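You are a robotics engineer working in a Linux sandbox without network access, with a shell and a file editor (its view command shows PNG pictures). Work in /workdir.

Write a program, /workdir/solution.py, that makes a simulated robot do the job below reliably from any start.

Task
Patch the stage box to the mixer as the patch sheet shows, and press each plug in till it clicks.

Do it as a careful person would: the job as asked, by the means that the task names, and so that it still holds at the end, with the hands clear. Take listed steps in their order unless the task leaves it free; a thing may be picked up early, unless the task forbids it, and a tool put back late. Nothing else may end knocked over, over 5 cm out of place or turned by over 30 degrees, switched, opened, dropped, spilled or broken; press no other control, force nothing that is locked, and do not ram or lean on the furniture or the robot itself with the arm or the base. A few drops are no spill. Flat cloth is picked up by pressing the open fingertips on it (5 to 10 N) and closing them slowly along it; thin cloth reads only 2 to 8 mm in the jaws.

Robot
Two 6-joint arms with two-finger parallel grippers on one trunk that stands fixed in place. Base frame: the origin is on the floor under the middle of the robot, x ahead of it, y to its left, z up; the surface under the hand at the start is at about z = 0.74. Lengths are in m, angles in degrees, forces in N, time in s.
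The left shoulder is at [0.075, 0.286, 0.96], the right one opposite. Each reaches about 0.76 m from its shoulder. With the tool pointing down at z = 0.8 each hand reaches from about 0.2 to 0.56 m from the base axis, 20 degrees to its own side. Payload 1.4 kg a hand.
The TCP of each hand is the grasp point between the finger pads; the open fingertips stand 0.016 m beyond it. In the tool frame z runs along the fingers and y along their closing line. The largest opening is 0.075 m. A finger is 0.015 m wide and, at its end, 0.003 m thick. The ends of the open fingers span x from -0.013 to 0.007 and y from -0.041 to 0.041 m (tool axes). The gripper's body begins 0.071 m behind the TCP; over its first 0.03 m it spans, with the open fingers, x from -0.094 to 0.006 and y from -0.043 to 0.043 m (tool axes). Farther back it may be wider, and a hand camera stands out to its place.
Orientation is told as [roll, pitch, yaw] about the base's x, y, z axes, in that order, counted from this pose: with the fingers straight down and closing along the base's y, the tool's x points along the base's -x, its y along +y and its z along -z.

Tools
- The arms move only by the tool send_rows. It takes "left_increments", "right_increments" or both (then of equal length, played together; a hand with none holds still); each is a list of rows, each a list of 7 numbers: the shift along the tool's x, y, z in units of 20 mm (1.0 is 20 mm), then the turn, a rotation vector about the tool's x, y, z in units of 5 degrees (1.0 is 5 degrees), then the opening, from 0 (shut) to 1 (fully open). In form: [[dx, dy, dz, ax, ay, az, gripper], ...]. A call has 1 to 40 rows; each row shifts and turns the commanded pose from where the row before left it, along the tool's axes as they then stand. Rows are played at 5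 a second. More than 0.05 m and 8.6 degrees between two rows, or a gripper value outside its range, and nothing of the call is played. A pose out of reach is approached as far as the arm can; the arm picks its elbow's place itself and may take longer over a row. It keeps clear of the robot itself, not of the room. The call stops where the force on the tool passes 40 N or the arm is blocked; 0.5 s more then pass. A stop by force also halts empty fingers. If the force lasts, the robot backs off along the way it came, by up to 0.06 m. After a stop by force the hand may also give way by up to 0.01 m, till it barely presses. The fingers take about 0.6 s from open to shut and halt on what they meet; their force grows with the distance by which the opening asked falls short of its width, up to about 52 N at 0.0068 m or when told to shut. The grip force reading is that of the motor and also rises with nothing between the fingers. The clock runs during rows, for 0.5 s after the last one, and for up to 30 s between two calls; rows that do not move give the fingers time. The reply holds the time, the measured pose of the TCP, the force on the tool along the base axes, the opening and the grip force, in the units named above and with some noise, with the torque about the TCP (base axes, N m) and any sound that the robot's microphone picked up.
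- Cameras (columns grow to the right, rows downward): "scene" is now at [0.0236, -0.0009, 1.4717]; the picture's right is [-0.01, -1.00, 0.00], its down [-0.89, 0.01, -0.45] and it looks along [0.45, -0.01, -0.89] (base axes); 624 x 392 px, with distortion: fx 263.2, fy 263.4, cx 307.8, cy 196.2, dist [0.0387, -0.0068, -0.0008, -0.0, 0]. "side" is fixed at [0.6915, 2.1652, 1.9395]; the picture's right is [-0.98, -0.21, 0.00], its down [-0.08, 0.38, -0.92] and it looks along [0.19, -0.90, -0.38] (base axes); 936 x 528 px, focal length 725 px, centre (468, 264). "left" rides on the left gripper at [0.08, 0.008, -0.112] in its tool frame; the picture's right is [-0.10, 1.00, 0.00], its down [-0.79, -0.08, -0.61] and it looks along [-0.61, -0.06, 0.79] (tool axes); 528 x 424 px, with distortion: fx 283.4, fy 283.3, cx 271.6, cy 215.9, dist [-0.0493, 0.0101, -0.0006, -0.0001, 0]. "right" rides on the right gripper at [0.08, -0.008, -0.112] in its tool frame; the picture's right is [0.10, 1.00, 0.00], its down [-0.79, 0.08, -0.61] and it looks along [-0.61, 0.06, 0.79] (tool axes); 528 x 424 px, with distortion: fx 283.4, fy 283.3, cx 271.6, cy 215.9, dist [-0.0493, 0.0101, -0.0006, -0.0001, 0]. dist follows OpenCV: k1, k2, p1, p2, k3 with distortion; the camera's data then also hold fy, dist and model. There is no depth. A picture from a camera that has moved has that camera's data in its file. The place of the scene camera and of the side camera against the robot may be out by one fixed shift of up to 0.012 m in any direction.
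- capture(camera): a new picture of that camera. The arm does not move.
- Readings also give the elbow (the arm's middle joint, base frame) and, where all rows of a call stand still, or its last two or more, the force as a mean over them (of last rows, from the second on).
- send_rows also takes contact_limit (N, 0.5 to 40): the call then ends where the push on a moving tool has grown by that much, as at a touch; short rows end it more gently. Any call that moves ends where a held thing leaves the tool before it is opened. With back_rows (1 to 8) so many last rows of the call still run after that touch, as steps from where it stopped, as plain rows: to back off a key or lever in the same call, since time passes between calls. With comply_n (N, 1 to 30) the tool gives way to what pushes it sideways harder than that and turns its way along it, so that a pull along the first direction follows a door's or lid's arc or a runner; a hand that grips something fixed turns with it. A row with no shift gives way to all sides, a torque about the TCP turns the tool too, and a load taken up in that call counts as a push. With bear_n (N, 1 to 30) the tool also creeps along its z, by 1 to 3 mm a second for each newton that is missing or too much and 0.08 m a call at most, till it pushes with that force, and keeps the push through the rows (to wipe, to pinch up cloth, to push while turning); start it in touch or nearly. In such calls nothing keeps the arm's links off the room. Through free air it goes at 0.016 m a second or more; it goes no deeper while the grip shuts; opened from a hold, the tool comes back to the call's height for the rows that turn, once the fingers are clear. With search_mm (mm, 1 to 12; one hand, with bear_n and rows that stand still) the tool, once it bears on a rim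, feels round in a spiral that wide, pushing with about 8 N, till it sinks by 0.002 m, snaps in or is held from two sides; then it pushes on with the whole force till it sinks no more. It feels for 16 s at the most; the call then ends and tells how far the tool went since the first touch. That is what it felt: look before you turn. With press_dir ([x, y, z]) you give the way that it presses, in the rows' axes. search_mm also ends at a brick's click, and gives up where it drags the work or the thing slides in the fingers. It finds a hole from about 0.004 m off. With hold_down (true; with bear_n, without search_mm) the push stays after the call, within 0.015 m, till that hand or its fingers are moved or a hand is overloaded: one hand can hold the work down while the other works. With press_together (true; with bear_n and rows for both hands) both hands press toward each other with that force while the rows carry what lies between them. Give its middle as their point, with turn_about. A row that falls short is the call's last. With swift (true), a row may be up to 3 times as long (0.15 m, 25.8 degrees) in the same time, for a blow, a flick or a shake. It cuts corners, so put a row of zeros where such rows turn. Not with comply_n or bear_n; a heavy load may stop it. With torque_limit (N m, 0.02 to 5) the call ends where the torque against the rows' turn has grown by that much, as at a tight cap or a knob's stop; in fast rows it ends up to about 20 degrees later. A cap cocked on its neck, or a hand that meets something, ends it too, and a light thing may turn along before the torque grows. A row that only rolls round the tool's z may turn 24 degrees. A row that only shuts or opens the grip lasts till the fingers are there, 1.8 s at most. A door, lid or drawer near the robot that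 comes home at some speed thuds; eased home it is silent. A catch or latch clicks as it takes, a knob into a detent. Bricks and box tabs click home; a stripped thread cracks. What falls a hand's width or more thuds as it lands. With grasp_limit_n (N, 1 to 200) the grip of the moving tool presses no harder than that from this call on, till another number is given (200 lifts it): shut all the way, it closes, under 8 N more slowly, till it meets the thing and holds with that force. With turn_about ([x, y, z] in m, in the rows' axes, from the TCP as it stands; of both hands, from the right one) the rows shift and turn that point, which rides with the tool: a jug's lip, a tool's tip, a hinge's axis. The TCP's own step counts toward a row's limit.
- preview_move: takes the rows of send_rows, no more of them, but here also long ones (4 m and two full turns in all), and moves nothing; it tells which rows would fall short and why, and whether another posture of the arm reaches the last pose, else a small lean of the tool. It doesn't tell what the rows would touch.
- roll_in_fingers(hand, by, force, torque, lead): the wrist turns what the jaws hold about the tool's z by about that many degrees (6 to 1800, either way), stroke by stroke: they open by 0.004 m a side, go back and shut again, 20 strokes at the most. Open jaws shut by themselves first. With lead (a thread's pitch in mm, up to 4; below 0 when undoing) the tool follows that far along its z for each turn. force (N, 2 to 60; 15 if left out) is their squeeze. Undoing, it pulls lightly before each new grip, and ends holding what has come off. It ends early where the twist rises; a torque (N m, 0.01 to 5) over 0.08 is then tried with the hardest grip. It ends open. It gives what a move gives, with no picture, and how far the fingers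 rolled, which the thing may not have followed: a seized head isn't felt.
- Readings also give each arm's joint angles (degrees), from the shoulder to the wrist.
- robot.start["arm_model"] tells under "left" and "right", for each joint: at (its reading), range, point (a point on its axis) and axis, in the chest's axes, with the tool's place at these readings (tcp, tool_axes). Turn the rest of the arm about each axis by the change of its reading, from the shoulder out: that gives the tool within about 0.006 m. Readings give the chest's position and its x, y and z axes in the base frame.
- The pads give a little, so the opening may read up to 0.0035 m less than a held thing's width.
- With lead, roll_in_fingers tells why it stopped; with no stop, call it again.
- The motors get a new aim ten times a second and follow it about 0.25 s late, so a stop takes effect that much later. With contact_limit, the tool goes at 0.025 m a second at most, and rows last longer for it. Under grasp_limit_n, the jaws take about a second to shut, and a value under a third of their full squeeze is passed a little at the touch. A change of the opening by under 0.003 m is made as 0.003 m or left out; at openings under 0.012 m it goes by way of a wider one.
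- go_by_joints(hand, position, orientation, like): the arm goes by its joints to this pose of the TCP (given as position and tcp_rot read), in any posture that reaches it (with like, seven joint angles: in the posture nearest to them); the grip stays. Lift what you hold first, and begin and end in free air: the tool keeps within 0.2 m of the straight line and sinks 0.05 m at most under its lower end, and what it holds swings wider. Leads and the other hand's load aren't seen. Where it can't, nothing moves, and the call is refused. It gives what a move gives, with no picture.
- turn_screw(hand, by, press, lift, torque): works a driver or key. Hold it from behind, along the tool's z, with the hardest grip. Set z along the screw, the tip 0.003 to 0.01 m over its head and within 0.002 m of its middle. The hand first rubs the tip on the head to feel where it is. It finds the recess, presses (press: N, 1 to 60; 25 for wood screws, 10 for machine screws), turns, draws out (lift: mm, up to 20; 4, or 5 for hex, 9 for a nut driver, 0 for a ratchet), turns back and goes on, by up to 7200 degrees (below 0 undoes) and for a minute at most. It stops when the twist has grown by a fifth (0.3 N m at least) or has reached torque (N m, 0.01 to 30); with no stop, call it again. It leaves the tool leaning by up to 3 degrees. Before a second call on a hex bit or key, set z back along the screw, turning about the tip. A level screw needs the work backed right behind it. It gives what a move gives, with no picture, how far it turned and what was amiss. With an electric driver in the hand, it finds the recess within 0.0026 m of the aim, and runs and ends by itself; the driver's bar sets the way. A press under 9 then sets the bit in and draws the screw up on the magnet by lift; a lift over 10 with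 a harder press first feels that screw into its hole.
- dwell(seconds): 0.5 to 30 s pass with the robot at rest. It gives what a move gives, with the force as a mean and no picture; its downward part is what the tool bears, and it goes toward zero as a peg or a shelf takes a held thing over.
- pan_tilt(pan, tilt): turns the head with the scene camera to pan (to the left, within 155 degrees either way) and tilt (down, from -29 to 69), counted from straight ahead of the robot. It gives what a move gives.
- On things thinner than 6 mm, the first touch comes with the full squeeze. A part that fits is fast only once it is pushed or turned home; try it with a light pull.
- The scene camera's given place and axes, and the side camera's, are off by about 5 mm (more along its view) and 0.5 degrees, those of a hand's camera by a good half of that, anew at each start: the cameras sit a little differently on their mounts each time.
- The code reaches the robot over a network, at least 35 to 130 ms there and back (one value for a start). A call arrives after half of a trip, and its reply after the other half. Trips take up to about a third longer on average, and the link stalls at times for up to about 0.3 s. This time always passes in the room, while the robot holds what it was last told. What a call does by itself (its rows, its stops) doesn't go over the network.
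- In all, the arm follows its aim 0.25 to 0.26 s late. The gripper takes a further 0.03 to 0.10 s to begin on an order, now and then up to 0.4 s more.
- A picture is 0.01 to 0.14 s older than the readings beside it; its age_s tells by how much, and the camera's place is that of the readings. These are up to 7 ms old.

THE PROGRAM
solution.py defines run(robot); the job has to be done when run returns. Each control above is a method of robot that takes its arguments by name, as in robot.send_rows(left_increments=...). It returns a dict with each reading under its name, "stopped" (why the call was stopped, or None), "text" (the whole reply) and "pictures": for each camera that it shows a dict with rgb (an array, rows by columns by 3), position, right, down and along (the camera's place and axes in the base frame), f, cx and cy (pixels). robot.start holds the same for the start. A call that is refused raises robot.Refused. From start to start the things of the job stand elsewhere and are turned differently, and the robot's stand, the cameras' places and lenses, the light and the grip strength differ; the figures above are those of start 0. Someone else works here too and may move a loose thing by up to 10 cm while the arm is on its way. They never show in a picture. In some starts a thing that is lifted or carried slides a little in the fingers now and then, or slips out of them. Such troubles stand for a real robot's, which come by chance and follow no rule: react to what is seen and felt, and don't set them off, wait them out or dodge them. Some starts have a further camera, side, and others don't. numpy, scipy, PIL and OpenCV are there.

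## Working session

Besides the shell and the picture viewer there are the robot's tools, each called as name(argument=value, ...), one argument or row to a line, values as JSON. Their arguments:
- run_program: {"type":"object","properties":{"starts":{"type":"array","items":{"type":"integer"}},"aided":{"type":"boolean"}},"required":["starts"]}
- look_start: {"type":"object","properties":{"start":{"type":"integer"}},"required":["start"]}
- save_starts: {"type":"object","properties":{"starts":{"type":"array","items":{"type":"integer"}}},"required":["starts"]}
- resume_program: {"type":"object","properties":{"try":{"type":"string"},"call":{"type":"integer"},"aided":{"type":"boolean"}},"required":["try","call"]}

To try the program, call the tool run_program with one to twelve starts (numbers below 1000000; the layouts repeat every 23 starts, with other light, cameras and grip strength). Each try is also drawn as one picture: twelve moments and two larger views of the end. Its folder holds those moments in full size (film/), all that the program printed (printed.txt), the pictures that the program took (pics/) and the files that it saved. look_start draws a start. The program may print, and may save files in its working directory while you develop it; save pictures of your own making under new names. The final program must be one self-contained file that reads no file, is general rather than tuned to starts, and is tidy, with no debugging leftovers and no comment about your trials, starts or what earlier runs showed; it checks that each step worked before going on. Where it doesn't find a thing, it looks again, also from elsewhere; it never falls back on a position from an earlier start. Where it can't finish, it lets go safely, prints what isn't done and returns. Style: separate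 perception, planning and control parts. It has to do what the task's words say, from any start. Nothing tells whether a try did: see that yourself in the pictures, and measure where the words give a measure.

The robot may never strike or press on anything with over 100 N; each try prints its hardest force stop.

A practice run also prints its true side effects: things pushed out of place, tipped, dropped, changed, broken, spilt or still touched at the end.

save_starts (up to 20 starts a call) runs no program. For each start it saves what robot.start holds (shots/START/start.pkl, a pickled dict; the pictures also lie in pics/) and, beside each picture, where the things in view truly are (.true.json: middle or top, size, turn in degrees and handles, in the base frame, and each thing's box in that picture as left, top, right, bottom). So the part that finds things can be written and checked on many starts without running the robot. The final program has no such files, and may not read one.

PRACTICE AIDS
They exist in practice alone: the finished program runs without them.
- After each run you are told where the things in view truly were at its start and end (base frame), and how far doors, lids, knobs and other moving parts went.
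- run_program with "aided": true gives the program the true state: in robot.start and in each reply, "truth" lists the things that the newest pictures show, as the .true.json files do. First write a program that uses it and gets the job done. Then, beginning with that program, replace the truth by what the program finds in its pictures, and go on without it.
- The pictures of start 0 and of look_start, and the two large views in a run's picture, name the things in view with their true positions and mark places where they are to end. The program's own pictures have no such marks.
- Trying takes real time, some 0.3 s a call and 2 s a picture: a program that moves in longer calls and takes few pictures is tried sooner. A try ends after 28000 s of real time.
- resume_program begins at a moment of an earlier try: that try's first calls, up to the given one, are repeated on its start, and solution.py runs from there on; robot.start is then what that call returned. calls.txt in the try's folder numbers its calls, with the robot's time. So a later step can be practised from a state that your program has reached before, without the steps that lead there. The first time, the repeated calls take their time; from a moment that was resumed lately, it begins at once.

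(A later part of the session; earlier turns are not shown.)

```bash
cd /workdir; cat src/35_* src/50_*
```

```text
# ======================================================================================================================
# Perception: the plugs
# ======================================================================================================================
# A plug's frame lies on its axis where the nose meets the body: z toward the cord, the white stripe toward -x.

KINDS = ("female", "male")
PANEL_OF = {"female": "stage box", "male": "mixer"}
NOSE_LENGTH, NOSE_RADIUS = {"female": 11 * MM, "male": 13.9 * MM}, {"female": 8.9 * MM, "male": 7.9 * MM}
PLUG_RADIUS, BAND_RADIUS, BOOT_RADII = 9.9 * MM, 10.15 * MM, (9.6 * MM, 4.4 * MM)
BAND, TAIL = (22.85 * MM, 40.65 * MM), 57.2 * MM
STRIPE, STRIPE_HALF_WIDTH, STRIPE_RADIUS = (3.2 * MM, 37.8 * MM), 1.7 * MM, 10.05 * MM
AT_BAND = shift(z=np.mean(BAND))


def plug_edges(picture, pose, colour, kind, with_stripe):
    """The edges of a plug that the picture should show."""
    eye = apply(inverse(pose), picture.pose[:3, 3])
    bearing, distance = np.arctan2(eye[1], eye[0]), max(np.hypot(*eye[:2]), 0.02)
    edges, mix, silver = Edges(), COLOUR_MIXES[colour], kind == "male"
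    tip = -NOSE_LENGTH[kind]

    def outline(ends, radii, count, sign, **more):
        taper = (radii[0] - radii[1]) / (ends[1] - ends[0])
        cosine = (radii[0] - taper * (eye[2] - ends[0])) / distance
        for side in (-1, 1) if abs(cosine) < 0.6 else ():
            out = ring(np.array(bearing + side * np.arccos(cosine)))
            a, b = (radius * out + z * Z for radius, z in zip(radii, ends))
            edges.add(a + np.linspace(0.15, 0.85, count)[:, None] * (b - a), unit(b - a), sign * out, **more)

    def arc(z, radius, angles, way, **more):
        edges.add(radius * ring(angles) + z * Z, np.cross(Z, ring(angles)), way * Z, **more)

    plain = dict(either=True, weight=0.3 if silver else 0.6)
    outline((tip, 0), [NOSE_RADIUS[kind]] * 2, 4, 1, **plain)
    outline((0, BAND[0]), [PLUG_RADIUS] * 2, 8, 1, **plain)
    outline(BAND, [BAND_RADIUS] * 2, 7, -1, mix=mix)
    outline((BAND[1], TAIL), BOOT_RADII, 4, 1, weight=0.6)
    near = bearing + np.linspace(-1.1, 1.1, 11)
    bare = near[np.cos(near) > -0.85] if with_stripe else near
    arc(BAND[0], BAND_RADIUS, bare, 1, mix=mix)
    arc(BAND[1], BAND_RADIUS - 0.7 * MM, bare, -1, mix=mix)
    arc(tip, NOSE_RADIUS[kind] - 0.5 * MM, near + np.pi * (eye[2] < tip), -1, **plain)
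    if abs(eye[2] - TAIL) < 0.35 * distance:
        arc(TAIL, BOOT_RADII[1], bearing + np.array([-0.25, 0, 0.25]), 1, mix=mix, weight=0.6)
    if with_stripe and np.cos(bearing) < -0.3:
        for z, way in zip(STRIPE, (1, -1)):
            edges.add(z * Z - STRIPE_RADIUS * X, Y, way * Z, mix=np.eye(3)[np.argmin(mix)], weight=4)
            edges.add(np.linspace(STRIPE[0] + 2 * MM, STRIPE[1] - 2 * MM, 15)[:, None] * Z - STRIPE_RADIUS * X
                      + way * STRIPE_HALF_WIDTH * Y, Z, -way * Y)
    table = edges.table()
    return table[picture.shows(apply(pose, table[:, :3]))]


class Likeness:
    """How much a picture looks like a plug of some colour at each of many poses. It is sampled on a grid that is laid
    round the plug's near side, so the plug's roll does not matter; where the stripe shows, it tells the roll."""

    ALONG = np.array([-9, -4, 6, 11, 16, 20, 25.5, 28.5, 31.5, 34.5, 37, 44.5, 48.5, 52.5, 61, 66]) * MM
    ACROSS = np.r_[-13, np.arange(-9, 9.1, 1.2), 13] * MM
    NOSE, BODY, BAND, BOOT, CORD = slice(0, 2), slice(2, 6), slice(6, 11), slice(11, 14), slice(14, 16)

    def __init__(self, picture, poses, colour, unhidden=False):
        axis, origin = poses[:, :3, 2], poses[:, :3, 3]
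        sight = picture.pose[:3, 3] - origin
        side = unit(np.cross(axis, sight))
        near = np.cross(side, axis)
        radius = np.interp(self.ALONG, (-2 * MM, 0, BAND[1], TAIL, 0.06), (8 * MM, 0.01, 0.01, 4 * MM, 2 * MM))
        bulge = np.sqrt(np.maximum(radius[:, None] ** 2 - self.ACROSS ** 2, 0))
        grid = np.stack(np.broadcast_arrays(self.ALONG[:, None], self.ACROSS, bulge), -1)
        points = origin[:, None] + grid.reshape(-1, 3) @ np.stack([axis, side, near], 1)
        self.shown = np.ones(bulge.shape, bool) if unhidden else picture.shows(points[0]).reshape(bulge.shape)
        values = picture.sample(picture.project(points), picture.shade(colour)).reshape((-1,) + bulge.shape + (3,))
        coloured, bright, pale = np.moveaxis(values, -1, 0)
        inner, core, outer = np.abs(self.ACROSS) < 8 * MM, np.abs(self.ACROSS) < 3.5 * MM, np.abs(self.ACROSS) > 0.012

        level = np.maximum(self._mean(bright, self.BAND, inner, 0.5), 0.12)
        ridge = (pale[:, :, 3:-3] - 0.5 * (pale[:, :, 1:-5] + pale[:, :, 5:-1])) / level[:, None, None]
        weights = self.shown[:, 3:-3] * np.array([0] * 2 + [1] * 4 + [1.5] * 5 + [0] * 5)[:, None]
        ridge = (np.minimum(ridge, 0.6) * weights).sum(1) / np.maximum(weights.sum(0), 5)
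        self.stripe = ridge.max(1)
        offset = self.ACROSS[3:-3][ridge.argmax(1)][:, None] / STRIPE_RADIUS
        back = -(offset * side + np.sqrt(1 - offset ** 2) * near)
        self.rolled = frame(np.stack([back, np.cross(axis, back), axis], -1), origin)

        front = np.where((self.shown & inner)[:6], bright[:, :6], np.nan).reshape(len(poses), -1)
        self.front = np.nan_to_num(np.sort(front)[:, int(0.4 * np.isfinite(front[0]).sum())] / level, nan=0.5)
        self.score = (np.minimum(self._mean(coloured, self.BAND, inner), 0.5) * 2 + self._mean(coloured, self.BAND, inner)
                      - self._mean(coloured, self.BAND, outer) - 2 * self._mean(coloured, self.BODY, inner)
                      - 2 * self._mean(coloured, self.BOOT, core)
                      + np.clip(1.4 - 2 * self._mean(bright, self.BOOT, core, 0.4 * level) / level, -1, 0.7)
                      + 0.7 * np.minimum(self._mean(coloured, self.CORD, core, 0.3) * 2, 1) + 1.5 * self.stripe)

    def _mean(self, values, rows, columns, otherwise=0.0):
        shown = self.shown[rows] & columns
        return values[:, rows][:, shown].mean(1) if shown.sum() >= 3 else np.zeros(len(values)) + otherwise


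def refine_likeness(picture, colour, prior, stiffness, rounds=4, count=300):
    """Searches round a pose, as far as its information matrix allows, for the best likeness to a plug."""
    random = np.random.default_rng(0)
    root = np.linalg.cholesky(np.linalg.inv(stiffness))
    centre, shape = np.zeros(6), 1.3 * np.eye(6)
    for _ in range(rounds):
        draws = np.vstack([centre, centre + random.normal(size=(count, 6)) @ shape.T])
        steps = draws @ root.T
        pivoted = np.c_[steps[:, :3] + np.cross(steps[:, 3:], AT_BAND[:3, 3]), steps[:, 3:] * (1, 1, 0)]
        poses = prior @ AT_BAND @ step_pose(pivoted) @ inverse(AT_BAND)
        score = Likeness(picture, poses, colour).score - 0.02 * (draws ** 2).sum(1)
        best = np.argsort(-score)[:count // 15]
        centre, shape = draws[best[0]], np.linalg.cholesky(0.7 * np.cov(draws[best].T) + 0.05 * shape @ shape.T)
    return poses[best]


class PlugFit(Fit):
    """A plug's fit, with its likeness score, whether its stripe shows, and how bright its front is."""

    def __init__(self, fit, likeness, with_stripe):
        self.__dict__.update(fit.__dict__)
        self.score, self.front, self.with_stripe = likeness.score[0], likeness.front[0], with_stripe

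    def kind(self):
        return "female" if self.front < 0.5 else "male"

    def good(self):
        """Whether the fit bears out a plug that was expected there."""
        return self.share > 0.66 and self.count > 18 and self.score > 2.2

    def convincing(self):
        """Whether the fit shows a plug where none was expected."""
        return self.share > 0.72 and self.count > 36 and self.score > 2.8


def fit_plug(picture, colour, kind, prior, stiffness):
    """Fits a plug near a pose with the given information matrix. Its kind may be None, for not known."""
    starts = refine_likeness(picture, colour, prior, stiffness)
    starts = np.concatenate([starts[[0, 2, 6]], prior[None]])
    likeness = Likeness(picture, starts, colour)
    kind = kind or ("female" if likeness.front[0] < 0.5 else "male")
    with_stripe = likeness.stripe[0] > 0.25
    if with_stripe:
        starts = np.where((likeness.stripe > 0.25)[:, None, None], likeness.rolled, starts)
        roll = step_between(prior, starts[0])[5]
        if roll ** 2 * stiffness[5, 5] > 4:
            prior = prior @ frame(turn(roll * Z))
    fit = max((fit_pose(picture, lambda pose: plug_edges(picture, pose, colour, kind, with_stripe), start, stiffness,
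                        (6, 4, 3, 2, 2), prior) for start in starts), key=lambda fit: fit.merit)
    return PlugFit(fit, Likeness(picture, fit.pose[None], colour), with_stripe)


def lying_poses(point, headings, slopes=0.0):
    """Poses of a plug with its band at a point and its stripe upward; the cord leaves toward each heading."""
    return frame(turn_about(Z, headings) @ turn_about(Y, np.pi / 2 - np.asarray(slopes)), point) @ inverse(AT_BAND)


def band_spots(picture, colour, height, count=40):
    """Pixels at which a patch of the colour is about as large as a plug's band would be at that height."""
    mask = picture.shade(colour)[..., 0]
    rows, columns = np.mgrid[0:picture.height:8, 0:picture.width:8]
    points = picture.on_level(np.c_[columns.ravel(), rows.ravel()], height)
    sizes = picture.focal[0] * 2 * PLUG_RADIUS / ((points - picture.pose[:3, 3]) @ picture.pose[:3, 2])
    sizes = cv2.resize(sizes.reshape(rows.shape).astype(np.float32), mask.shape[::-1])
    merit = np.zeros_like(mask)
    for size in 13 * 1.4 ** np.arange(5):
        patch = cv2.GaussianBlur(mask, (0, 0), 0.3 * size) - cv2.GaussianBlur(mask, (0, 0), 0.9 * size)
        merit = np.where(np.abs(np.log(np.maximum(sizes, 1) / size)) < 0.18, patch, merit)
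    spots = []
    while len(spots) < count:
        _, value, _, spot = cv2.minMaxLoc(merit)
        if value < 0.11:
            break
        cv2.circle(merit, spot, round(0.8 * float(sizes[spot[::-1]])), 0, -1)
        spots.append(spot)
    return spots


def guess_pose(picture, colour, spot, height, slopes):
    """The best likeness to a plug whose band shows at a pixel and is at about that height, and its pose."""
    headings, slopes, offsets = (a.ravel() for a in np.meshgrid(np.arange(0, 360, 15) * DEG, slopes, (-4 * MM, 0, 4 * MM)))
    poses = lying_poses(picture.on_level([spot], height + 6 * MM)[0], headings, slopes)
    side = unit(np.cross(poses[:, :3, 2], -picture.rays([spot])[0]))
    poses[:, :3, 3] += offsets[:, None] * side - 7 * MM * np.cross(side, poses[:, :3, 2])
    scores = Likeness(picture, poses, colour, unhidden=True).score
    return scores.max(), poses[scores.argmax()]


def find_plugs(picture, colour, table):
    """The fits of all plugs of a colour that lie, lean or hang in a picture."""
    guesses = [(guess_pose(picture, colour, spot, table + PLUG_RADIUS, [0]),
                guess_pose(picture, colour, spot, table + 0.05, np.array([-30, 0, 40]) * DEG))
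               for spot in band_spots(picture, colour, table + 0.025)]
    found = []
    for (flat_score, flat), (score, raised) in sorted(guesses, key=lambda guess: -max(guess[0][0], guess[1][0]))[:12]:
        band = apply(flat, AT_BAND[:3, 3])
        if max(flat_score, score) < 1.7 or any(np.linalg.norm(band - apply(fit.pose, AT_BAND[:3, 3])) < 0.012 for fit in found):
            continue
        fit = fit_plug(picture, colour, None, flat, springs((2.5 * MM, 4 * MM, 4 * MM), (10 * DEG, 4 * DEG, 1.0), AT_BAND))
        if fit.share < 0.85 or not fit.convincing():
            sight = frame(raised[:3, :3].T @ facing(unit(band - picture.pose[:3, 3])), AT_BAND[:3, 3])
            other = fit_plug(picture, colour, None, raised, springs((5 * MM, 5 * MM, 0.025), 22 * DEG, sight))
            if other.convincing() and (other.merit > fit.merit + 12 or not fit.convincing()):
                fit = other
        if fit.convincing() and all(np.linalg.norm(fit.pose[:3, 3] - known.pose[:3, 3]) > 0.015 for known in found):
            found.append(fit)
    return found


# ======================================================================================================================
# Perception: where the hands truly are
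# ======================================================================================================================

def weight_torques(hand, joints):
    """Rough torques (N m) that the arm's weight puts on its joints."""
    tool, links = arm_links(hand, joints[..., None, :] + 1e-5 * np.eye(7, 6, -1))
    energy = 9.81 * (links[..., 1:, 2] @ (0.6, 0.5, 0.9, 0.75) + 0.35 * tool[..., 2, 3])
    return (energy[..., :1] - energy[..., 1:]) / 1e-5


class Calibration:
    """The errors of each arm (joint offsets, sag, the camera's seat) and the places of the panels, fitted together to
    all views of the panels. A panel that has been moved gets a new place."""

    SPREADS = np.r_[[2.5 * DEG] * 6, [0.15 * DEG] * 3, [0.5 * DEG] * 3, 2 * MM, 2 * MM, 3.5 * MM, [0.3 * DEG] * 3]

    def __init__(self):
        self.errors = np.zeros((2, 18))
        self.places = np.zeros((0, 4))
        self.place_of = {}
        self.sights = {hand: [] for hand in HANDS}
        self.mount_fits = {}

    def true_joints(self, hand, read, errors=None):
        errors = self.errors[HANDS.index(hand)] if errors is None else errors
        return read + errors[:6] + errors[6:12] * weight_torques(hand, read)

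    def read_joints(self, hand, true):
        return 2 * true - self.true_joints(hand, true)

    def mount(self, hand, errors=None):
        return CAMERA_MOUNT[hand] @ step_pose((self.errors[HANDS.index(hand)] if errors is None else errors)[12:])

    def panel(self, name):
        return self._place_poses(self.places)[self.place_of[name]]

    def table(self):
        return np.median(self.places[:, 2]) - PANEL_HEIGHT if len(self.places) else NOMINAL_TABLE

    @staticmethod
    def _place_poses(places):
        return frame(turn_about(Z, places[:, 3]), places[:, :3])

    def add_sight(self, hand, read, camera, name, fit, moved=False):
        """Takes in a panel's fit, made with the camera at the given pose and the joints as read."""
        if moved or name not in self.place_of:
            self.place_of[name] = len(self.places)
            self.places = np.vstack([self.places, [*fit.pose[:3, 3], np.arctan2(fit.pose[1, 0], fit.pose[0, 0])]])
        play = np.linalg.inv(springs(0.6 * MM, 0.12 * DEG, inverse(fit.pose) @ camera))
        whitening = np.linalg.inv(np.linalg.cholesky(4 * fit.covariance() + play))
        self.sights[hand].append((read, self.place_of[name], inverse(camera) @ fit.pose, whitening))

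    def _misfits(self, values):
        """Whitened errors in rows of six: first those of the sights, then those against what is known beforehand."""
        errors, places = values[:36].reshape(2, 18), values[36:].reshape(-1, 4)
        seen, known = [], [errors / self.SPREADS]
        for hand, error in zip(HANDS, errors):
            if self.sights[hand]:
                read, place, sight, whitening = map(np.array, zip(*self.sights[hand]))
                camera = forward(hand, self.true_joints(hand, read, error)) @ self.mount(hand, error)
                seen.append((whitening @ step_between(camera @ sight, self._place_poses(places)[place])[..., None])[..., 0])
            if hand in self.mount_fits:
                fit = self.mount_fits[hand]
                covariance = 4 * fit.covariance() + np.linalg.inv(springs(0.4 * MM, 0.1 * DEG))
                step = step_between(fit.pose, CAMERA_MOUNT[hand] @ inverse(self.mount(hand, error)))
                known.append(np.linalg.solve(np.linalg.cholesky(covariance), step))
        known += [(places[:1, 2] - NOMINAL_TABLE - PANEL_HEIGHT) / (4 * MM), np.diff(places[:, 2]) / (0.5 * MM)]
        return np.vstack(seen), np.concatenate([part.ravel() for part in known])

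    def solve(self, rounds=3):
        """Refits everything; returns how badly each sight fits."""
        values = np.r_[self.errors.ravel(), self.places.ravel()]
        for _ in range(rounds):
            seen, known = self._misfits(values)
            weights = np.r_[np.repeat((1 + (seen ** 2).sum(1) / 25) ** -0.5, 6), np.ones(len(known))]
            misfit = np.r_[seen.ravel(), known]
            jacobian = np.array([np.concatenate([part.ravel() for part in self._misfits(values + 1e-6 * axis)]) - misfit
                                 for axis in np.eye(len(values))]).T / 1e-6
            values = values - np.linalg.lstsq(jacobian * weights[:, None], misfit * weights, rcond=None)[0]
        self.errors, self.places = values[:36].reshape(2, 18), values[36:].reshape(-1, 4)
        return np.linalg.norm(self._misfits(values)[0], axis=1)
```

```bash
cd /workdir; cat src/60_* src/65_*
```

```text
# ======================================================================================================================
# Planning: free space and routes
# ======================================================================================================================

ROBOT_BODY = [Solid(box_corners((-0.3, 0.14), (-0.42, 0.42), (0.86, 0.925))),
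              Solid(box_corners((-0.3, 0.07), (-0.1, 0.1), (0.5, 1.6)))]
PANEL_SOLIDS = {name: [Solid(box_corners(PANEL_X[name], (-PANEL_HALF_WIDTH, PANEL_HALF_WIDTH), (-PANEL_HEIGHT, 0)))]
                for name in PANELS}
PANEL_SOLIDS["mixer"].append(Solid(box_corners((-0.15, -0.044), (-0.118, 0.118), (0, 0.01))))
PLUG_SPINE = np.linspace(-5 * MM, TAIL - 5 * MM, 6)[:, None] * Z
CORD_LENGTH = 0.42
HELD_OPENING = 19 * MM


def ramp(value, good, bad):
    """0 at a good value and better, 1 at a bad one, and growing as a square."""
    return np.maximum((value - good) / (bad - good), 0) ** 2


@lru_cache(maxsize=None)
def gripper_points(hand, millimetres):
    return np.vstack([solid.points for solid in gripper_solids(hand, millimetres)])


class Posture:
    """An arm at many joint angles (n x 6): points on its gripper, and balls that stand for its links and its load."""

    def __init__(self, hand, joints, opening, grasp=None):
        self.hand, self.opening = hand, opening
        self.tool, links = arm_links(hand, np.atleast_2d(joints))
        self.points = apply(self.tool, gripper_points(hand, round(opening / MM)))
        _, elbow, root, end, wrist = np.moveaxis(links, 1, 0)
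        self.balls = np.stack([elbow, wrist] + [root + share * (end - root) for share in np.linspace(0, 1, 7)], 1)
        self.radii = np.array([0.045, 0.042] + [0.04] * 7)
        if grasp is not None:
            self.balls = np.concatenate([self.balls, apply(self.tool @ inverse(grasp), PLUG_SPINE)], 1)
            self.radii = np.r_[self.radii, [PLUG_RADIUS] * len(PLUG_SPINE)]

    def gap_to_points(self, points, radii=0.0):
        return (gripper_gap(self.hand, self.opening, apply(inverse(self.tool), points)) - radii).min(-1)

    def gap_to_arm(self, other):
        apart = np.linalg.norm(self.balls[:, :, None] - other.balls[:, None], axis=-1) - self.radii[:, None] - other.radii
        gaps = [apart.min((1, 2))]
        near = np.linalg.norm(self.tool[:, :3, 3] - other.tool[:, :3, 3], axis=-1).min() < 0.42
        for a, b in ((self, other), (other, self)):
            gaps += [a.gap_to_points(b.balls, b.radii)] + ([a.gap_to_points(b.points)] if near else [])
        return np.min(np.broadcast_arrays(*gaps), 0)


class Room:
    """What stands in the arms' way: the table, the panels, the sheet, the plugs that are in and the robot's trunk."""

    def __init__(self, calibration):
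        self.calibration = calibration
        self.sheet = Solid(box_corners((0.6, 0.9), (-0.4, 0.3), (0.7, 1.08)))
        self.seated = []

    def gap(self, posture):
        """The arm's distance from everything but the table."""
        solids = [(np.eye(4), solid) for solid in ROBOT_BODY + [self.sheet]]
        solids += [(self.calibration.panel(name), solid) for name in self.calibration.place_of for solid in PANEL_SOLIDS[name]]
        gaps = []
        for pose, solid in solids:
            gaps.append(solid.gap(apply(inverse(pose), posture.points)).min(1))
            gaps.append((solid.gap(apply(inverse(pose), posture.balls)) - posture.radii).min(1))
        if self.seated:
            spines = np.vstack([apply(plug.socket(self.calibration), PLUG_SPINE) for plug in self.seated])
            gaps.append(posture.gap_to_points(spines, PLUG_RADIUS))
            gaps.append((np.linalg.norm(posture.balls[:, :, None] - spines, axis=-1).min(2) - posture.radii).min(1) - PLUG_RADIUS)
        return np.min(gaps, 0)

    def height(self, posture, tips=True):
        """The arm's height over the table, with or without its fingertips."""
        counted = tips | (gripper_points(posture.hand, round(posture.opening / MM))[:, 2] < -20 * MM)
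        lowest = np.minimum(posture.points[:, counted, 2].min(1), (posture.balls[..., 2] - posture.radii).min(1))
        return lowest - self.calibration.table()

    def depth_in_cords(self, posture):
        """How deep the gripper is in the space in which cords lie and arch."""
        depth = 0.05 - self.height(posture)
        for plug in self.seated:
            offset = posture.points - plug.socket(self.calibration)[:3, 3]
            depth = np.maximum(depth, np.minimum(0.16 - offset[..., 2], 0.12 - np.hypot(offset[..., 0], offset[..., 1])).max(1))
        return np.maximum(depth, 0)


def joint_line(a, b, step):
    count = max(1, int(np.ceil(np.abs((b - a) * (1.5, 1.5, 1.5, 1, 1, 1)).max() / step)))
    return a + np.arange(1, count + 1)[:, None] / count * (b - a)


def plan_route(room, hand, start, goal, opening, other, grasp=None, leash=None):
    """Joint angles to pass through on the way to the goal, clear of the room and of the other arm's posture.

    With a plug in the hand, `leash` is the point to which its cord leads.
    """
    def measures(joints):
        posture = Posture(hand, joints, opening, grasp)
        gap = np.minimum(np.minimum(room.gap(posture), room.height(posture)), posture.gap_to_arm(other))
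        reach = np.zeros(len(gap))
        if leash is not None:
            reach = np.linalg.norm(apply(posture.tool @ inverse(grasp), TAIL * Z) - leash, axis=-1)
        return gap, room.depth_in_cords(posture), reach

    def raised(pose, height):
        return shift(z=max(height - pose[2, 3], 0.02)) @ pose

    end_gaps, _, end_reaches = measures(np.array([start, goal]))
    first, last = forward(hand, start), forward(hand, goal)
    middle, table = forward(hand, (start + goal) / 2), room.calibration.table()
    options = [[]]
    for height in table + np.array([0.15, 0.22, 0.29]):
        options += [[raised(first, height)], [raised(last, height)], [raised(middle, height)],
                    [raised(first, height), raised(last, height)]]
    random = np.random.default_rng(0)
    for _ in range(80):
        options.append([frame(position=random.normal((0, 0.03 * SIDE[hand], 0.06), 0.05)) @ pose
                        @ frame(turn(random.normal(0, 0.2, 3))) for pose in ([middle], [first, last])[random.integers(2)]])
    best, least = None, np.inf
    for number, vias in enumerate(options):
        if number == 13 and least < np.inf and not best[1]:
            break
        joints, margins = solve_joints(hand, np.array(vias).reshape(-1, 4, 4))
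        corners = [start, *joints, goal]
        length = np.linalg.norm(np.diff(corners, axis=0), axis=1).sum()
        if (margins < 3 * DEG).any() or length > least:
            continue
        path = np.vstack([joint_line(a, b, 5 * DEG) for a, b in zip(corners, corners[1:])])
        gap, depth, reach = measures(path)
        tools = forward(hand, path)
        allowed = np.min([max(end_gap, -5 * MM) + 0.15 * separation(end, tools)[0] - 2 * MM
                          for end, end_gap in zip((first, last), end_gaps)] + [np.full(len(path), 0.025)], 0)
        stretch = np.maximum(reach - max(end_reaches.max(), CORD_LENGTH - 0.06), 0).max()
        crowding = np.maximum(allowed - gap, 0).max()
        cost = length + 3 * depth.sum() + 60 * stretch + 200 * crowding
        if (gap > np.minimum(allowed, 6 * MM)).all() and cost < least:
            best, least = (corners[1:], crowding > 5 * MM or stretch > 0.02), cost
    if best is None:
        raise Trouble(f"no free way for the {hand} arm")
    return best[0]


GAZE = unit(np.array([-0.33, 0, 0.94]))


def camera_views(hand, target, distance, rotations):
    """Tool poses, one for each rotation, that show a point above the fingers in the hand's picture."""
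    return frame(rotations, target - rotations @ CAMERA_MOUNT[hand][:3, 3] - distance * (rotations @ GAZE))


def plan_view(room, hand, target, distance, rotation, other, roll_weight=0.3):
    """Joint angles for a look at a point, as near as may be to the wished distance and tool rotation, and their cost."""
    random = np.random.default_rng(0)
    turns = np.vstack([np.zeros(3), random.normal(0, 1, (600, 3)) * random.uniform(0.05, 0.5, (600, 1))])
    farther = np.r_[0, random.uniform(0, 1, 600) ** 3 * 0.12]
    rotations = rotation @ turn(turns)
    joints, margins = solve_joints(hand, camera_views(hand, target, (distance + farther)[:, None], rotations))
    costs = (np.linalg.norm(rotations @ GAZE - rotation @ GAZE, axis=1) + roll_weight * np.linalg.norm(turns, axis=1)
             + 5 * farther + ramp(margins, 15 * DEG, 4 * DEG))
    order = [k for k in np.argsort(costs)[:120] if margins[k] > 6 * DEG]
    if not order:
        return None, np.inf
    posture = Posture(hand, joints[order], FULL_OPENING)
    gap = np.minimum(np.minimum(room.gap(posture), room.height(posture)), posture.gap_to_arm(other))
    costs = np.where(gap > 0.02, costs[order] + 10 * room.depth_in_cords(posture), np.inf)
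    return joints[order[costs.argmin()]], costs.min()


# ======================================================================================================================
# Planning: grasps, hand-overs and insertions
# ======================================================================================================================
# A grasp is the tool's pose in the plug's frame. A plug goes in from a grasp of its rear with the camera facing the
# stripe. Two hands fit on one plug only if one has its rear and the other its front, so they take turns at the ends.

FRONT, REAR = 7 * MM, 35 * MM
TAKING_OPENING, LEAVING_OPENING, BACK_OFF = 44 * MM, 32 * MM, 50 * MM


def grasp_pose(along, lean, bearing, depth=10 * MM):
    """The fingers cross the plug's axis `along` it and reach `depth` past it. They lean from the way the nose points
    by `lean` (below 0: with the camera toward the cord) and come from `bearing` round the axis, counted from the stripe."""
    rotation = turn((bearing + np.pi * (lean < 0)) * Z) @ turn((np.pi - lean) * Y)
    crossing = np.array([1.5 * MM, 0, FINGERTIP - (depth - 5.5 * MM * abs(np.cos(lean))) / abs(np.sin(lean))])
    return frame(rotation, along * Z - rotation @ crossing)


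def holds_rear(grasp):
    return apply(grasp, 8 * MM * Z)[2] > (FRONT + REAR) / 2


REAR_GRASPS = np.array([grasp_pose(REAR, lean * DEG, bearing * DEG) for lean in (32, 45)
                        for bearing in (0, 15, -15, 30, -30, 45, -45, 75, -75, 110, -110, 145, -145, 180)])
FRONT_GRASPS = np.array([grasp_pose(FRONT, lean * DEG, bearing * DEG) for lean in (115, 135, -120, -140)
                         for bearing in range(0, 360, 30)])


def meeting_poses(count=12000):
    """Poses of a plug in the air between the hands."""
    random = np.random.default_rng(0)
    return frame(Rotation.random(count, random).as_matrix(), random.uniform((0.3, -0.2, 0.92), (0.48, 0.2, 1.05), (count, 3)))


def posture_cost(hand, tools):
    """How awkward tool poses are: near a joint limit, near the trunk or low; infinite out of reach."""
    margin = solve_joints(hand, tools)[1]
    camera, wrist = apply(tools, CAMERA_MOUNT[hand][:3, 3]), apply(tools, -TCP_FROM_WRIST)
    lowest = np.minimum(camera[..., 2], wrist[..., 2] - 0.04)
    cost = (0.5 * ramp(margin, 35 * DEG, 8 * DEG) + ramp(np.minimum(camera[..., 0], wrist[..., 0]), 0.2, 0.15)
            + 0.5 * ramp(lowest, 0.93, 0.85))
    return np.where(margin > 8 * DEG, cost, np.inf)


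def grasps_gap(giver, held, grasps):
    """The least distance between the two grippers while each of the grasps takes over from the one held."""
    taker, gaps = OTHER[giver], []
    for back, away, openings in ((0, 0, (HELD_OPENING, TAKING_OPENING)), (0.025, 0, (HELD_OPENING, TAKING_OPENING)),
                                 (0, 0, (LEAVING_OPENING, HELD_OPENING)), (0, 0.025, (LEAVING_OPENING, HELD_OPENING))):
        relative = shift(z=away) @ inverse(held) @ grasps @ shift(z=-back)
        for hand, pose, opening, others in ((giver, relative, *openings), (taker, inverse(relative), *openings[::-1])):
            gaps.append(gripper_gap(hand, opening, apply(pose, gripper_points(OTHER[hand], round(others / MM)))).min(1))
    return np.min(gaps, 0)


class GraspPlanner:
    """Finds the cheapest way, through hand-overs, from a grasp of a plug to its socket."""

    MEETINGS = meeting_poses()
    known_costs, known_gaps = {}, {}

    def __init__(self, room, socket, leash, tied):
        """`leash` is the point to which the plug's cord leads, and `tied` tells that it is fixed there."""
        self.room, self.socket, self.leash, self.tied = room, socket, leash, tied
        self.place_costs = self.place_cost(self.MEETINGS)
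        self.values = {}

    def place_cost(self, poses):
        to_leash = self.leash - apply(poses, TAIL * Z)
        lead = np.linalg.norm(to_leash, axis=-1) + 0.03 * (1 - (unit(to_leash) * poses[..., :3, 2]).sum(-1))
        return (ramp(lead, 0.3, CORD_LENGTH - (0.04 if self.tied else -0.08)) + 0.3 * (1 - poses[..., 0, 2])
                + 0.15 * separation(poses, self.socket)[1])

    def insertion_cost(self, hand, grasp):
        """Infinite where the plug cannot be put in, and seen going in, from this grasp."""
        camera = apply(grasp, CAMERA_MOUNT[hand][:3, 3])
        bearing = np.arctan2(-camera[1], -camera[0])
        if abs(bearing) > 58 * DEG or not 0.035 < camera[2] < 0.135 or not holds_rear(grasp):
            return np.inf
        joints, margins = solve_joints(hand, np.array([shift(z=-3 * MM), shift(z=0.045)]) @ self.socket @ grasp)
        if margins.min() < 4 * DEG:
            return np.inf
        gap = self.room.gap(Posture(hand, joints, LEAVING_OPENING)).min()
        if gap < 2 * MM:
            return np.inf
        return ramp(margins.min(), 25 * DEG, 4 * DEG) + ramp(gap, 12 * MM, 2 * MM) + 0.6 * ramp(abs(bearing), 0, 50 * DEG)

    def meeting_costs(self, hand, grasp, remember):
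        key = hand, grasp.tobytes()
        costs = self.known_costs.get(key)
        if costs is None:
            costs = posture_cost(hand, self.MEETINGS @ grasp).astype(np.float32)
        if remember:
            self.known_costs[key] = costs
        return costs

    def hand_overs(self, giver, held, depth, remember=False):
        """The grasps that can take over from the one held, each with the cost from here to the socket, best first."""
        taker, grasps = OTHER[giver], FRONT_GRASPS if holds_rear(held) else REAR_GRASPS
        onward = np.array([self.value(taker, grasp, depth - 1, True) for grasp in grasps])
        if not np.isfinite(onward).any():
            return []
        key = giver, held.tobytes()
        gaps = self.known_gaps[key] if key in self.known_gaps else grasps_gap(giver, held, grasps)
        if remember:
            self.known_gaps[key] = gaps
        giving = self.meeting_costs(giver, held, remember) + self.place_costs
        options = [(1 + rest + ramp(gap, 10 * MM, 3 * MM) + (giving + self.meeting_costs(taker, grasp, True)).min(), grasp)
                   for grasp, gap, rest in zip(grasps, gaps, onward) if gap > 3 * MM and rest < np.inf]
        return sorted((option for option in options if option[0] < np.inf), key=lambda option: option[0])

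    def value(self, hand, grasp, depth=3, remember=False):
        """The cost from a grasp to the socket, with at most so many hand-overs."""
        key = hand, grasp.tobytes(), depth
        if key not in self.values:
            cost = self.insertion_cost(hand, grasp) if depth < 2 else self.value(hand, grasp, depth - 2, remember)
            if depth > 0 and cost > 2.5 + 1.5 * (depth > 1) and holds_rear(grasp) == (depth % 2 == 0):
                cost = min([cost] + [option[0] for option in self.hand_overs(hand, grasp, depth, remember)[:1]])
            self.values[key] = cost
        return self.values[key]

    def cost_to_go(self, hand, grasp):
        return self.value(hand, grasp, 2 if holds_rear(grasp) else 3)

    def meeting(self, giver, held, grasp, near=None):
        """The best pose of the plug for a hand-over (rather near the given one), and its cost."""
        taker, random = OTHER[giver], np.random.default_rng(0)

        def costs_of(poses):
            costs = posture_cost(giver, poses @ held) + posture_cost(taker, poses @ grasp) + self.place_cost(poses)
            costs += 0.3 * (posture_cost(giver, poses @ held @ shift(z=-BACK_OFF)) + posture_cost(taker, poses @ grasp @ shift(z=-BACK_OFF)))
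            if near is not None:
                distance, angle = separation(near, poses)
                costs += 3 * distance + 0.3 * angle
            return costs

        def checked(poses, count):
            costs = costs_of(poses)
            order = [k for k in np.argsort(costs)[:count] if costs[k] < np.inf]
            poses, costs = poses[order], costs[order]
            for back in (0, BACK_OFF) if order else ():
                giving, taking = (Posture(hand, solve_joints(hand, poses @ tool @ shift(z=-back))[0], TAKING_OPENING)
                                  for hand, tool in ((giver, held), (taker, grasp)))
                links = np.linalg.norm(giving.balls[:, :, None] - taking.balls[:, None], axis=-1).min((1, 2)) - 0.085
                gap = np.min([links, self.room.gap(giving), self.room.gap(taking), giving.gap_to_points(taking.balls, taking.radii),
                              taking.gap_to_points(giving.balls, giving.radii)], 0)
                costs = costs + np.where(gap > 0.012, 0.5 * ramp(gap, 0.04, 0.012), np.inf)
                costs += 3 * (self.room.depth_in_cords(giving) + self.room.depth_in_cords(taking))
            order = np.argsort(costs)
            return poses[order], costs[order]

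        poses, costs = checked(self.MEETINGS if near is None else np.concatenate([near[None], self.MEETINGS]), 60)
        for size in (1.0, 0.6, 0.3):
            if len(poses):
                seeds = np.repeat(poses[:6], 150, 0)
                steps = random.normal(0, size, (len(seeds), 6)) * ([0.025] * 3 + [0.2] * 3)
                steps[::150] = 0
                poses, costs = checked(seeds @ step_pose(steps), 50)
        return (poses[0], costs[0]) if len(poses) else (None, np.inf)

    def next_hand_over(self, giver, held, near=None):
        """The other hand's grasp and the plug's pose for the next hand-over."""
        best, least = None, np.inf
        options = self.hand_overs(giver, held, 2 if holds_rear(held) else 3)
        giving = self.meeting_costs(giver, held, False) + self.place_costs
        for number, (cost, grasp) in enumerate(options[:12]):
            if number >= 4 and best is not None:
                break
            pose, meeting_cost = self.meeting(giver, held, grasp, near)
            cost += meeting_cost - (giving + self.meeting_costs(OTHER[giver], grasp, True)).min()
            if cost < least:
                best, least = (grasp, pose), cost
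        if best is None:
            raise Trouble("no way to pass the plug to the other hand")
        return best

    def picks(self, pose, neighbours):
        """Ways to pick up a plug at a pose, as (cost, hand, grasp, opening), best first. `neighbours` are points in
        other plugs that lie about."""
        up = np.arctan2(-pose[2, 1], -pose[2, 0])
        lying = abs(pose[2, 2]) < 0.3
        depth = min(pose[2, 3] + pose[2, 2] * np.array([FRONT, REAR])) - self.room.calibration.table() - 1.0 * MM
        shapes = [(along, sign * lean * DEG, tilt * DEG) for along, leans in ((FRONT, (90, 102, 114, 125, 135)), (REAR, (60, 72, 85, 100)))
                  for lean in leans for sign in (1, -1) for tilt in ((0, 15, -15) if lying else (0, 30, -30, 60, -60, 90, -90))]
        grasps = np.array([grasp_pose(along, lean, up + tilt, np.clip(depth - 0.012 * abs(np.sin(tilt)), 6 * MM, 0.01))
                           for along, lean, tilt in shapes])
        options = []
        for hand in HANDS:
            tools = np.stack([pose @ grasps, pose @ grasps @ shift(z=-0.022), pose @ grasps @ shift(z=-BACK_OFF),
                              shift(z=0.06) @ pose @ grasps])
            joints, margins = solve_joints(hand, tools)
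            for k in np.flatnonzero(margins.min(0) > 4 * DEG):
                costs = []
                for opening in (38 * MM, 29 * MM):
                    posture = Posture(hand, joints[:, k], opening)
                    gap = min(self.room.gap(posture).min(), self.room.height(posture, tips=False).min())
                    crowding = posture.gap_to_points(neighbours, PLUG_RADIUS).min() if len(neighbours) else 1
                    cost = ramp(gap, 0.01, 1 * MM) + min(ramp(crowding, 5 * MM, 0), 3) + 0.3 * (opening < 0.03)
                    costs.append((cost if gap > 0.5 * MM else np.inf, opening))
                cost, opening = min(costs)
                cost += ramp(margins[:, k].min(), 15 * DEG, 4 * DEG) + abs(shapes[k][2]) * (3 if lying else 0.5)
                options.append((cost, hand, grasps[k], opening))
        ranked = []
        for cost, hand, grasp, opening in sorted(options, key=lambda option: option[0]):
            if cost < min([np.inf] + [option[0] - 1 for option in ranked]):
                ranked.append((cost + self.cost_to_go(hand, grasp), hand, grasp, opening))
        return sorted((option for option in ranked if option[0] < np.inf), key=lambda option: option[0])
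```

```bash
cd /workdir; cat dev/base0.py; cat t13.py; cat t18.py; cat dev/draw.py; cat mont.py; cat solution.py | tail -60
```

```text
import numpy as np, cv2, pickle, time
from scipy.spatial.transform import Rotation as Rot
np.set_printoptions(precision=4,suppress=True,linewidth=200)
R0=np.diag([-1.,1,-1])
def rpy(a): return Rot.from_euler('xyz',a,degrees=True).as_matrix()@R0
def torpy(R): return Rot.from_matrix(R@R0).as_euler('xyz',degrees=True)
LOG=[]
class Arm:
    def __init__(s,robot,h):
        s.r=robot;s.h=h;s.last=robot.start
        s.p=np.array(robot.start[h+'_position']);s.R=rpy(robot.start[h+'_tcp_rot']);s.g=1.0
    def meas(s):
        return np.array(s.last[s.h+'_position']),rpy(s.last[s.h+'_tcp_rot'])
    def rows(s,p,R,g=None,step=0.03,ang=7,hold=0):
        g=s.g if g is None else g
        rv=Rot.from_matrix(s.R.T@R).as_rotvec()
        n=max(1,int(np.ceil(max(np.linalg.norm(p-s.p)/step,np.degrees(np.linalg.norm(rv))/ang))))
        rows=[];Rc=s.R;dp=(np.array(p)-s.p)/n
        for i in range(n):
            rows.append(list(Rc.T@dp/0.02)+list(np.degrees(rv)/n/5)+[g])
            Rc=Rc@Rot.from_rotvec(rv/n).as_matrix()
        rows+=[[0,0,0,0,0,0,g]]*hold
        s.p=np.array(p,float);s.R=R;s.g=g
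        return [[float(x) for x in r] for r in rows]
    def go(s,p,R=None,g=None,step=0.03,ang=7,hold=0,tag='',sync=True,**kw):
        R=s.R if R is None else R
        rows=s.rows(np.array(p,float),R,g,step,ang,hold)
        for i in range(0,len(rows),40):
            s.last=s.r.send_rows(**{s.h+'_increments':rows[i:i+40]},**kw)
            if s.last['stopped']: break
        mp,mR=s.meas();L=s.last;h=s.h
        print(tag,h,'t%.1f'%L['clock'],'cmd',s.p,torpy(s.R).round(1),'err mm',((mp-s.p)*1000).round(1),'deg',np.degrees(Rot.from_matrix(mR@s.R.T).as_rotvec()).round(1),'F',L[h+'_contact_force'],'w',L[h+'_gripper_width'],L[h+'_grip_force'],'stop',L['stopped'],list(L.get('pictures',{})),{k:v for k,v in L.items() if 'sound' in k})
        extra=[l for l in L['text'].split('\n') if not l.startswith(('left','right','chest','head','clock'))]
        if extra: print('     TEXT',extra)
        if sync and (np.linalg.norm(mp-s.p)>0.007 or L['stopped']): s.p,s.R=mp,mR; print('     resync')
        return s.last
def cap(robot,c,tag=''):
    r=robot.capture(camera=c); LOG.append((tag,c,r)); return r
def dump():
    pickle.dump(LOG,open('log.pkl','wb'))
def truth(r):
    return {t['name']:t for t in r.get('truth',[])}

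def show(r,n):
    t=truth(r).get(n); print('   truth',t and {k:v for k,v in t.items() if k not in('box','size')})
from lib import *
import pickle,time,sys
np.set_printoptions(precision=2,suppress=True,linewidth=200)
def mk(cal,c,r):
    p=Picture(r['pictures'][c]);rd=r['reading']
    q=solve_joints(c,p.pose@inverse(CAMERA_MOUNT[c]))[0];T=forward(c,cal.true_joints(c,q));p.pose=T@cal.mount(c);p.grippers=[(c,T,rd[c+'_gripper_width'])]
    return p,q
if __name__=='__main__':
  for run in sys.argv[1:]:
    L=[(c,r) for t,c,r in pickle.load(open(f'runs/{run}/log.pkl','rb')) if c in HANDS and t!='hand' and 'reading' in r]
    cal=Calibration()
    for h in HANDS:
        f=fit_mount(h,[Picture(r['pictures'][c]) for c,r in L if c==h and r['reading'][h+'_gripper_width']>0.074] or [Picture(pickle.load(open('shots/%s/start.pkl'%run.split('start')[1],'rb'))['pictures'][h])]);cal.mount_fits[h]=f
        print(h,f.share,step_between(CAMERA_MOUNT[h],inverse(f.pose)@CAMERA_MOUNT[h])*[1e3,1e3,1e3,57,57,57])
    for c,r in L:
        p,q=mk(cal,c,r);o=c;t0=time.time()
        for n in PANELS:
            f=find_panel(p,n,0.788)
            if f is None: o+=' | none';continue
            o+=' | %.2f %3d %s'%(f.share,f.count,step_between(cal.panel(n),f.pose)*[1e3,1e3,1e3,57,57,57] if n in cal.place_of else '')
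            cal.add_sight(c,q,p.pose,n,f)
        t1=time.time()
        if cal.place_of: e=cal.solve()
        print(o,'%.1f %.1f'%(t1-t0,time.time()-t1))
    print(e);print(cal.errors[:,:12]/DEG,cal.errors[:,12:]*[1e3,1e3,1e3,57,57,57],cal.places*1000,sep='\n');print([t['centre'] for t in r['truth'] if 'mixer' in t['name']])
    pickle.dump(cal,open(f'runs/{run}/cal.pkl','wb'))
from lib import *
import pickle,time,json,glob,sys
np.set_printoptions(precision=2,suppress=True,linewidth=200)
print(len(gripper_points('left',19)),sum(len(s.planes) for s in gripper_solids('left',19)))
def desc(g):
    z=g[:3,2];b=np.arccos(-z[2])/DEG*(1 if g[2,0]<0 else -1);return '%s b%.0f f%.0f'%('R' if holds_rear(g) else 'N',b,np.arctan2(z[1],z[0])/DEG)
def rpy(T): return Rotation.from_matrix(T[:3,:3]@np.diag([-1.,1,-1])).as_euler('xyz',degrees=True).round()
SH={'red':(0,2),'blue':(1,0),'yellow':(2,5),'green':(4,1),'orange':(5,4)}
def scene(s):
    TT={}
    for f in glob.glob(f'shots/{s}/pics/*.true.json'):
        j=json.load(open(f));j=j['things'] if isinstance(j,dict) else j
        for t in j: TT[t['name']]=t
    m=TT['six channel mixer'];yaw=(m['yaw']+90)*DEG;cal=Calibration();c=np.array(m['centre'])
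    cal.places=np.array([[c[0]+.065,c[1]+.065*yaw,.792,yaw],[c[0]+.185,c[1],.792,0]]);cal.place_of={'mixer':0,'stage box':1}
    room=Room(cal);room.sheet=Solid(apply(cal.panel('stage box'),np.array([(x+.3*z,y,z) for x in(.075,.3) for y in(-.25,.25) for z in(-.05,.28)])))
    return TT,cal,room
if __name__=='__main__':
  for s in map(int,sys.argv[1:]):
    TT,cal,room=scene(s);print('start',s,cal.places[0])
    for col in SH:
      for ki,k in enumerate(KINDS):
        t0=time.time();c=np.array(TT[f'{col} {k} plug']['centre']);o=np.array(TT[f'{col} {KINDS[1-ki]} plug']['centre']);d=(c-o)*np.sign(c[1]-o[1])
        T=lying_poses(c,np.arctan2(-d[0],d[1]))@shift(z=.009)
        so=socket_pose(cal.panel(PANEL_OF[k]),SH[col][ki]);leash=o+[.03,0,0] if ki==0 else apply(socket_pose(cal.panel('stage box'),SH[col][0]),TAIL*Z)
        P=GraspPlanner(room,so,leash,ki==1);ops=P.picks(T,np.zeros((0,3)));t1=time.time()
        if not ops: print(col,k,c,'NONE');continue
        cost,h,g,op=ops[0];txt='%s %s %s %.1f %s %s'%(col,k[0],c[:2],cost,h,desc(g))
        for _ in range(3):
            if P.insertion_cost(h,g)<3: break
            g2,M=P.next_hand_over(h,g);txt+=' -> %s@%s %s %s gap%.0f'%(desc(g2),M[:3,3],rpy(M@g),rpy(M@g2),grasps_gap(h,g,g2[None])[0]*1000);h,g=OTHER[h],g2
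        print(txt,'ins %.1f'%P.insertion_cost(h,g),'%.1fs %.1fs'%(t1-t0,time.time()-t1))
def overlay(p,fits,sc=2,im=None):
    if im is None: im=cv2.resize(np.ascontiguousarray(p.rgb[...,::-1]),None,fx=sc,fy=sc,interpolation=cv2.INTER_CUBIC)
    for pose,colour,kind,st,txt in fits:
        px=p.project(apply(pose,plug_edges(p,pose,colour,kind,st)[:,:3]))
        for q in px: cv2.circle(im,tuple(int(round(x)) for x in (q+.5)*sc-.5),1,(255,0,255),-1)
        q=p.project(apply(pose,[0,0,-.02]))
        cv2.putText(im,txt,tuple(int(x) for x in np.clip(q*sc,12,[528*sc-80,424*sc])),0,0.5,(255,0,255),1)
    return im
import sys, cv2, numpy as np
def mont(ims, cols, out, scale=1, labels=None):
    ims=[cv2.resize(i,None,fx=scale,fy=scale,interpolation=cv2.INTER_CUBIC if scale>1 else cv2.INTER_AREA) for i in ims]
    h=max(i.shape[0] for i in ims); w=max(i.shape[1] for i in ims)
    rows=(len(ims)+cols-1)//cols
    o=np.zeros((rows*h,cols*w,3),np.uint8)
    for k,i in enumerate(ims):
        if i.ndim==2: i=cv2.cvtColor(i,cv2.COLOR_GRAY2BGR)
        y,x=(k//cols)*h,(k%cols)*w
        o[y:y+i.shape[0],x:x+i.shape[1]]=i
        if labels: cv2.putText(o,str(labels[k]),(x+3,y+16),0,0.55,(0,255,255),2)
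    cv2.imwrite(out,o)
if __name__=='__main__':
    out,cols,scale=sys.argv[1],int(sys.argv[2]),float(sys.argv[3])
    fs=sys.argv[4:]
    mont([cv2.imread(f) for f in fs],cols,out,scale,[f.split('/')[-1][:-4] if 'shots' not in f else f.split('/')[1] for f in fs])
    return {t['name']:t for t in r.get('truth',[])}

def show(r,n):
    t=truth(r).get(n); print('   truth',t and {k:v for k,v in t.items() if k not in('box','size')})
import numpy as np
R0=np.diag([-1.,1,-1])
LO=np.radians([-148,-88,2,-88,2,-118.]);HI=np.radians([173,118,175,88,178,118.])
def ik(hand,p,R):
    """closed form; p (...,3), R (...,3,3). returns q deg(…,6), margin deg"""
    s=1 if hand=='left' else -1
    W=p-0.044*R[...,:,0]-0.166*R[...,:,2]
    b=np.array([0.06,0.3*s,0.96])
    d=W-b; az=np.arctan2(d[...,1],d[...,0]); r=np.hypot(d[...,0],d[...,1])
    c,sn=np.cos(az),np.sin(az)
    def loc(v): return np.stack([c*v[...,0]+sn*v[...,1],-sn*v[...,0]+c*v[...,1],v[...,2]],-1)
    z=loc(R[...,:,2]);x=loc(R[...,:,0]);y=loc(R[...,:,1])
    th=np.arctan2(-z[...,2],z[...,0]); th=np.where(th<-2,th+2*np.pi,th)
    w=np.arcsin(np.clip(z[...,1],-1,1))
    up=np.stack([np.sin(th),0*th,np.cos(th)],-1)
    roll=np.arctan2((up*y).sum(-1),-(up*x).sum(-1))
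    a=r-0.074*np.cos(th)-0.02; h=d[...,2]+0.074*np.sin(th)
    l1,l2=0.264,np.hypot(0.245,0.06); off=np.arctan2(0.06,0.245)
    D=np.hypot(a,h); ce=(l1**2+l2**2-D**2)/(2*l1*l2)
    e=np.arccos(np.clip(ce,-1,1)); cs=np.clip((l1**2+D**2-l2**2)/(2*l1*D),-1,1)
    q2=np.pi/2-np.arctan2(h,a)-np.arccos(cs)
    q3=np.pi-e+off
    q4=th-q2-(q3-np.pi/2)
    q=np.stack([-s*az,q2,q3,q4,np.pi/2+s*w,-s*roll],-1)
    m=np.degrees(np.minimum(q-LO,HI-q).min(-1))
    m=np.minimum(m,(l1+l2-D)*1000)
    return np.degrees(q),m
def run(robot):
    A={'left':Arm(robot,'left'),'right':Arm(robot,'right')}
    TT=truth(robot.start); c=np.array(TT['six channel mixer']['centre'])
    rng=np.random.default_rng(2)
    def shot(h,tag):
        cap(robot,h,tag);LOG[-1][2]['reading']={k:v for k,v in last[0].items() if k!='pictures'}
    last=[None]
    for h,s,col in (('right',-1,'green'),('left',1,'blue')):
        a=A[h]; o=A['left' if h=='right' else 'right']
        o.go([0.25,-0.42*s,1.0],rpy([0,-10,0]))
        pc=np.array(TT[col+' male plug']['centre'])/2+np.array(TT[col+' female plug']['centre'])/2
        n=0
        while n<14:
            tgt=pc+[0.02,-0.03*s,0]
            R=rpy([rng.uniform(-25,25),rng.uniform(-30,35),-s*rng.uniform(-10,70)])
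            d=R@np.array([-0.4,0,0.92])
            cam=tgt-d*rng.uniform(0.15,0.24)
            p=cam-R@np.array([0.08,0.008*s,-0.112])
            if p[2]<0.825 or cam[2]<0.86 or (p+R@[-0.094,0,-0.07])[2]<0.83 or p[0]>c[0]+0.17 or ik(h,p,R)[1]<8: continue
            last[0]=a.go(p,R,g=0.0 if n%2 else 1.0);shot(h,'plug')
            n+=1
        a.go(a.p+[0,0,0.08])
    L,R=A['left'],A['right']
    R.go([0.36,-0.06,1.0],rpy([0,-15,75]),g=0.0)
    for rp in ([0,0,0],[0,0,-45],[0,0,-90],[0,0,45],[0,-30,-90],[0,-30,0],[0,0,75]):
        last[0]=L.go([0.36,0.12,0.87],rpy(rp),g=0.25);shot('right','hand');shot('scene','hand')
    R.go([0.36,-0.12,0.95],rpy([0,-45,90]),g=0.5);L.go([0.36,0.10,0.95],rpy([0,-45,-90]),g=0.25)
    r=robot.preview_move(right_increments=[[float(x) for x in R.R.T@np.array([0,0.01,0])/0.02]+[0,0,0,0.5]]*22);print(r['text'])
    dump()
```

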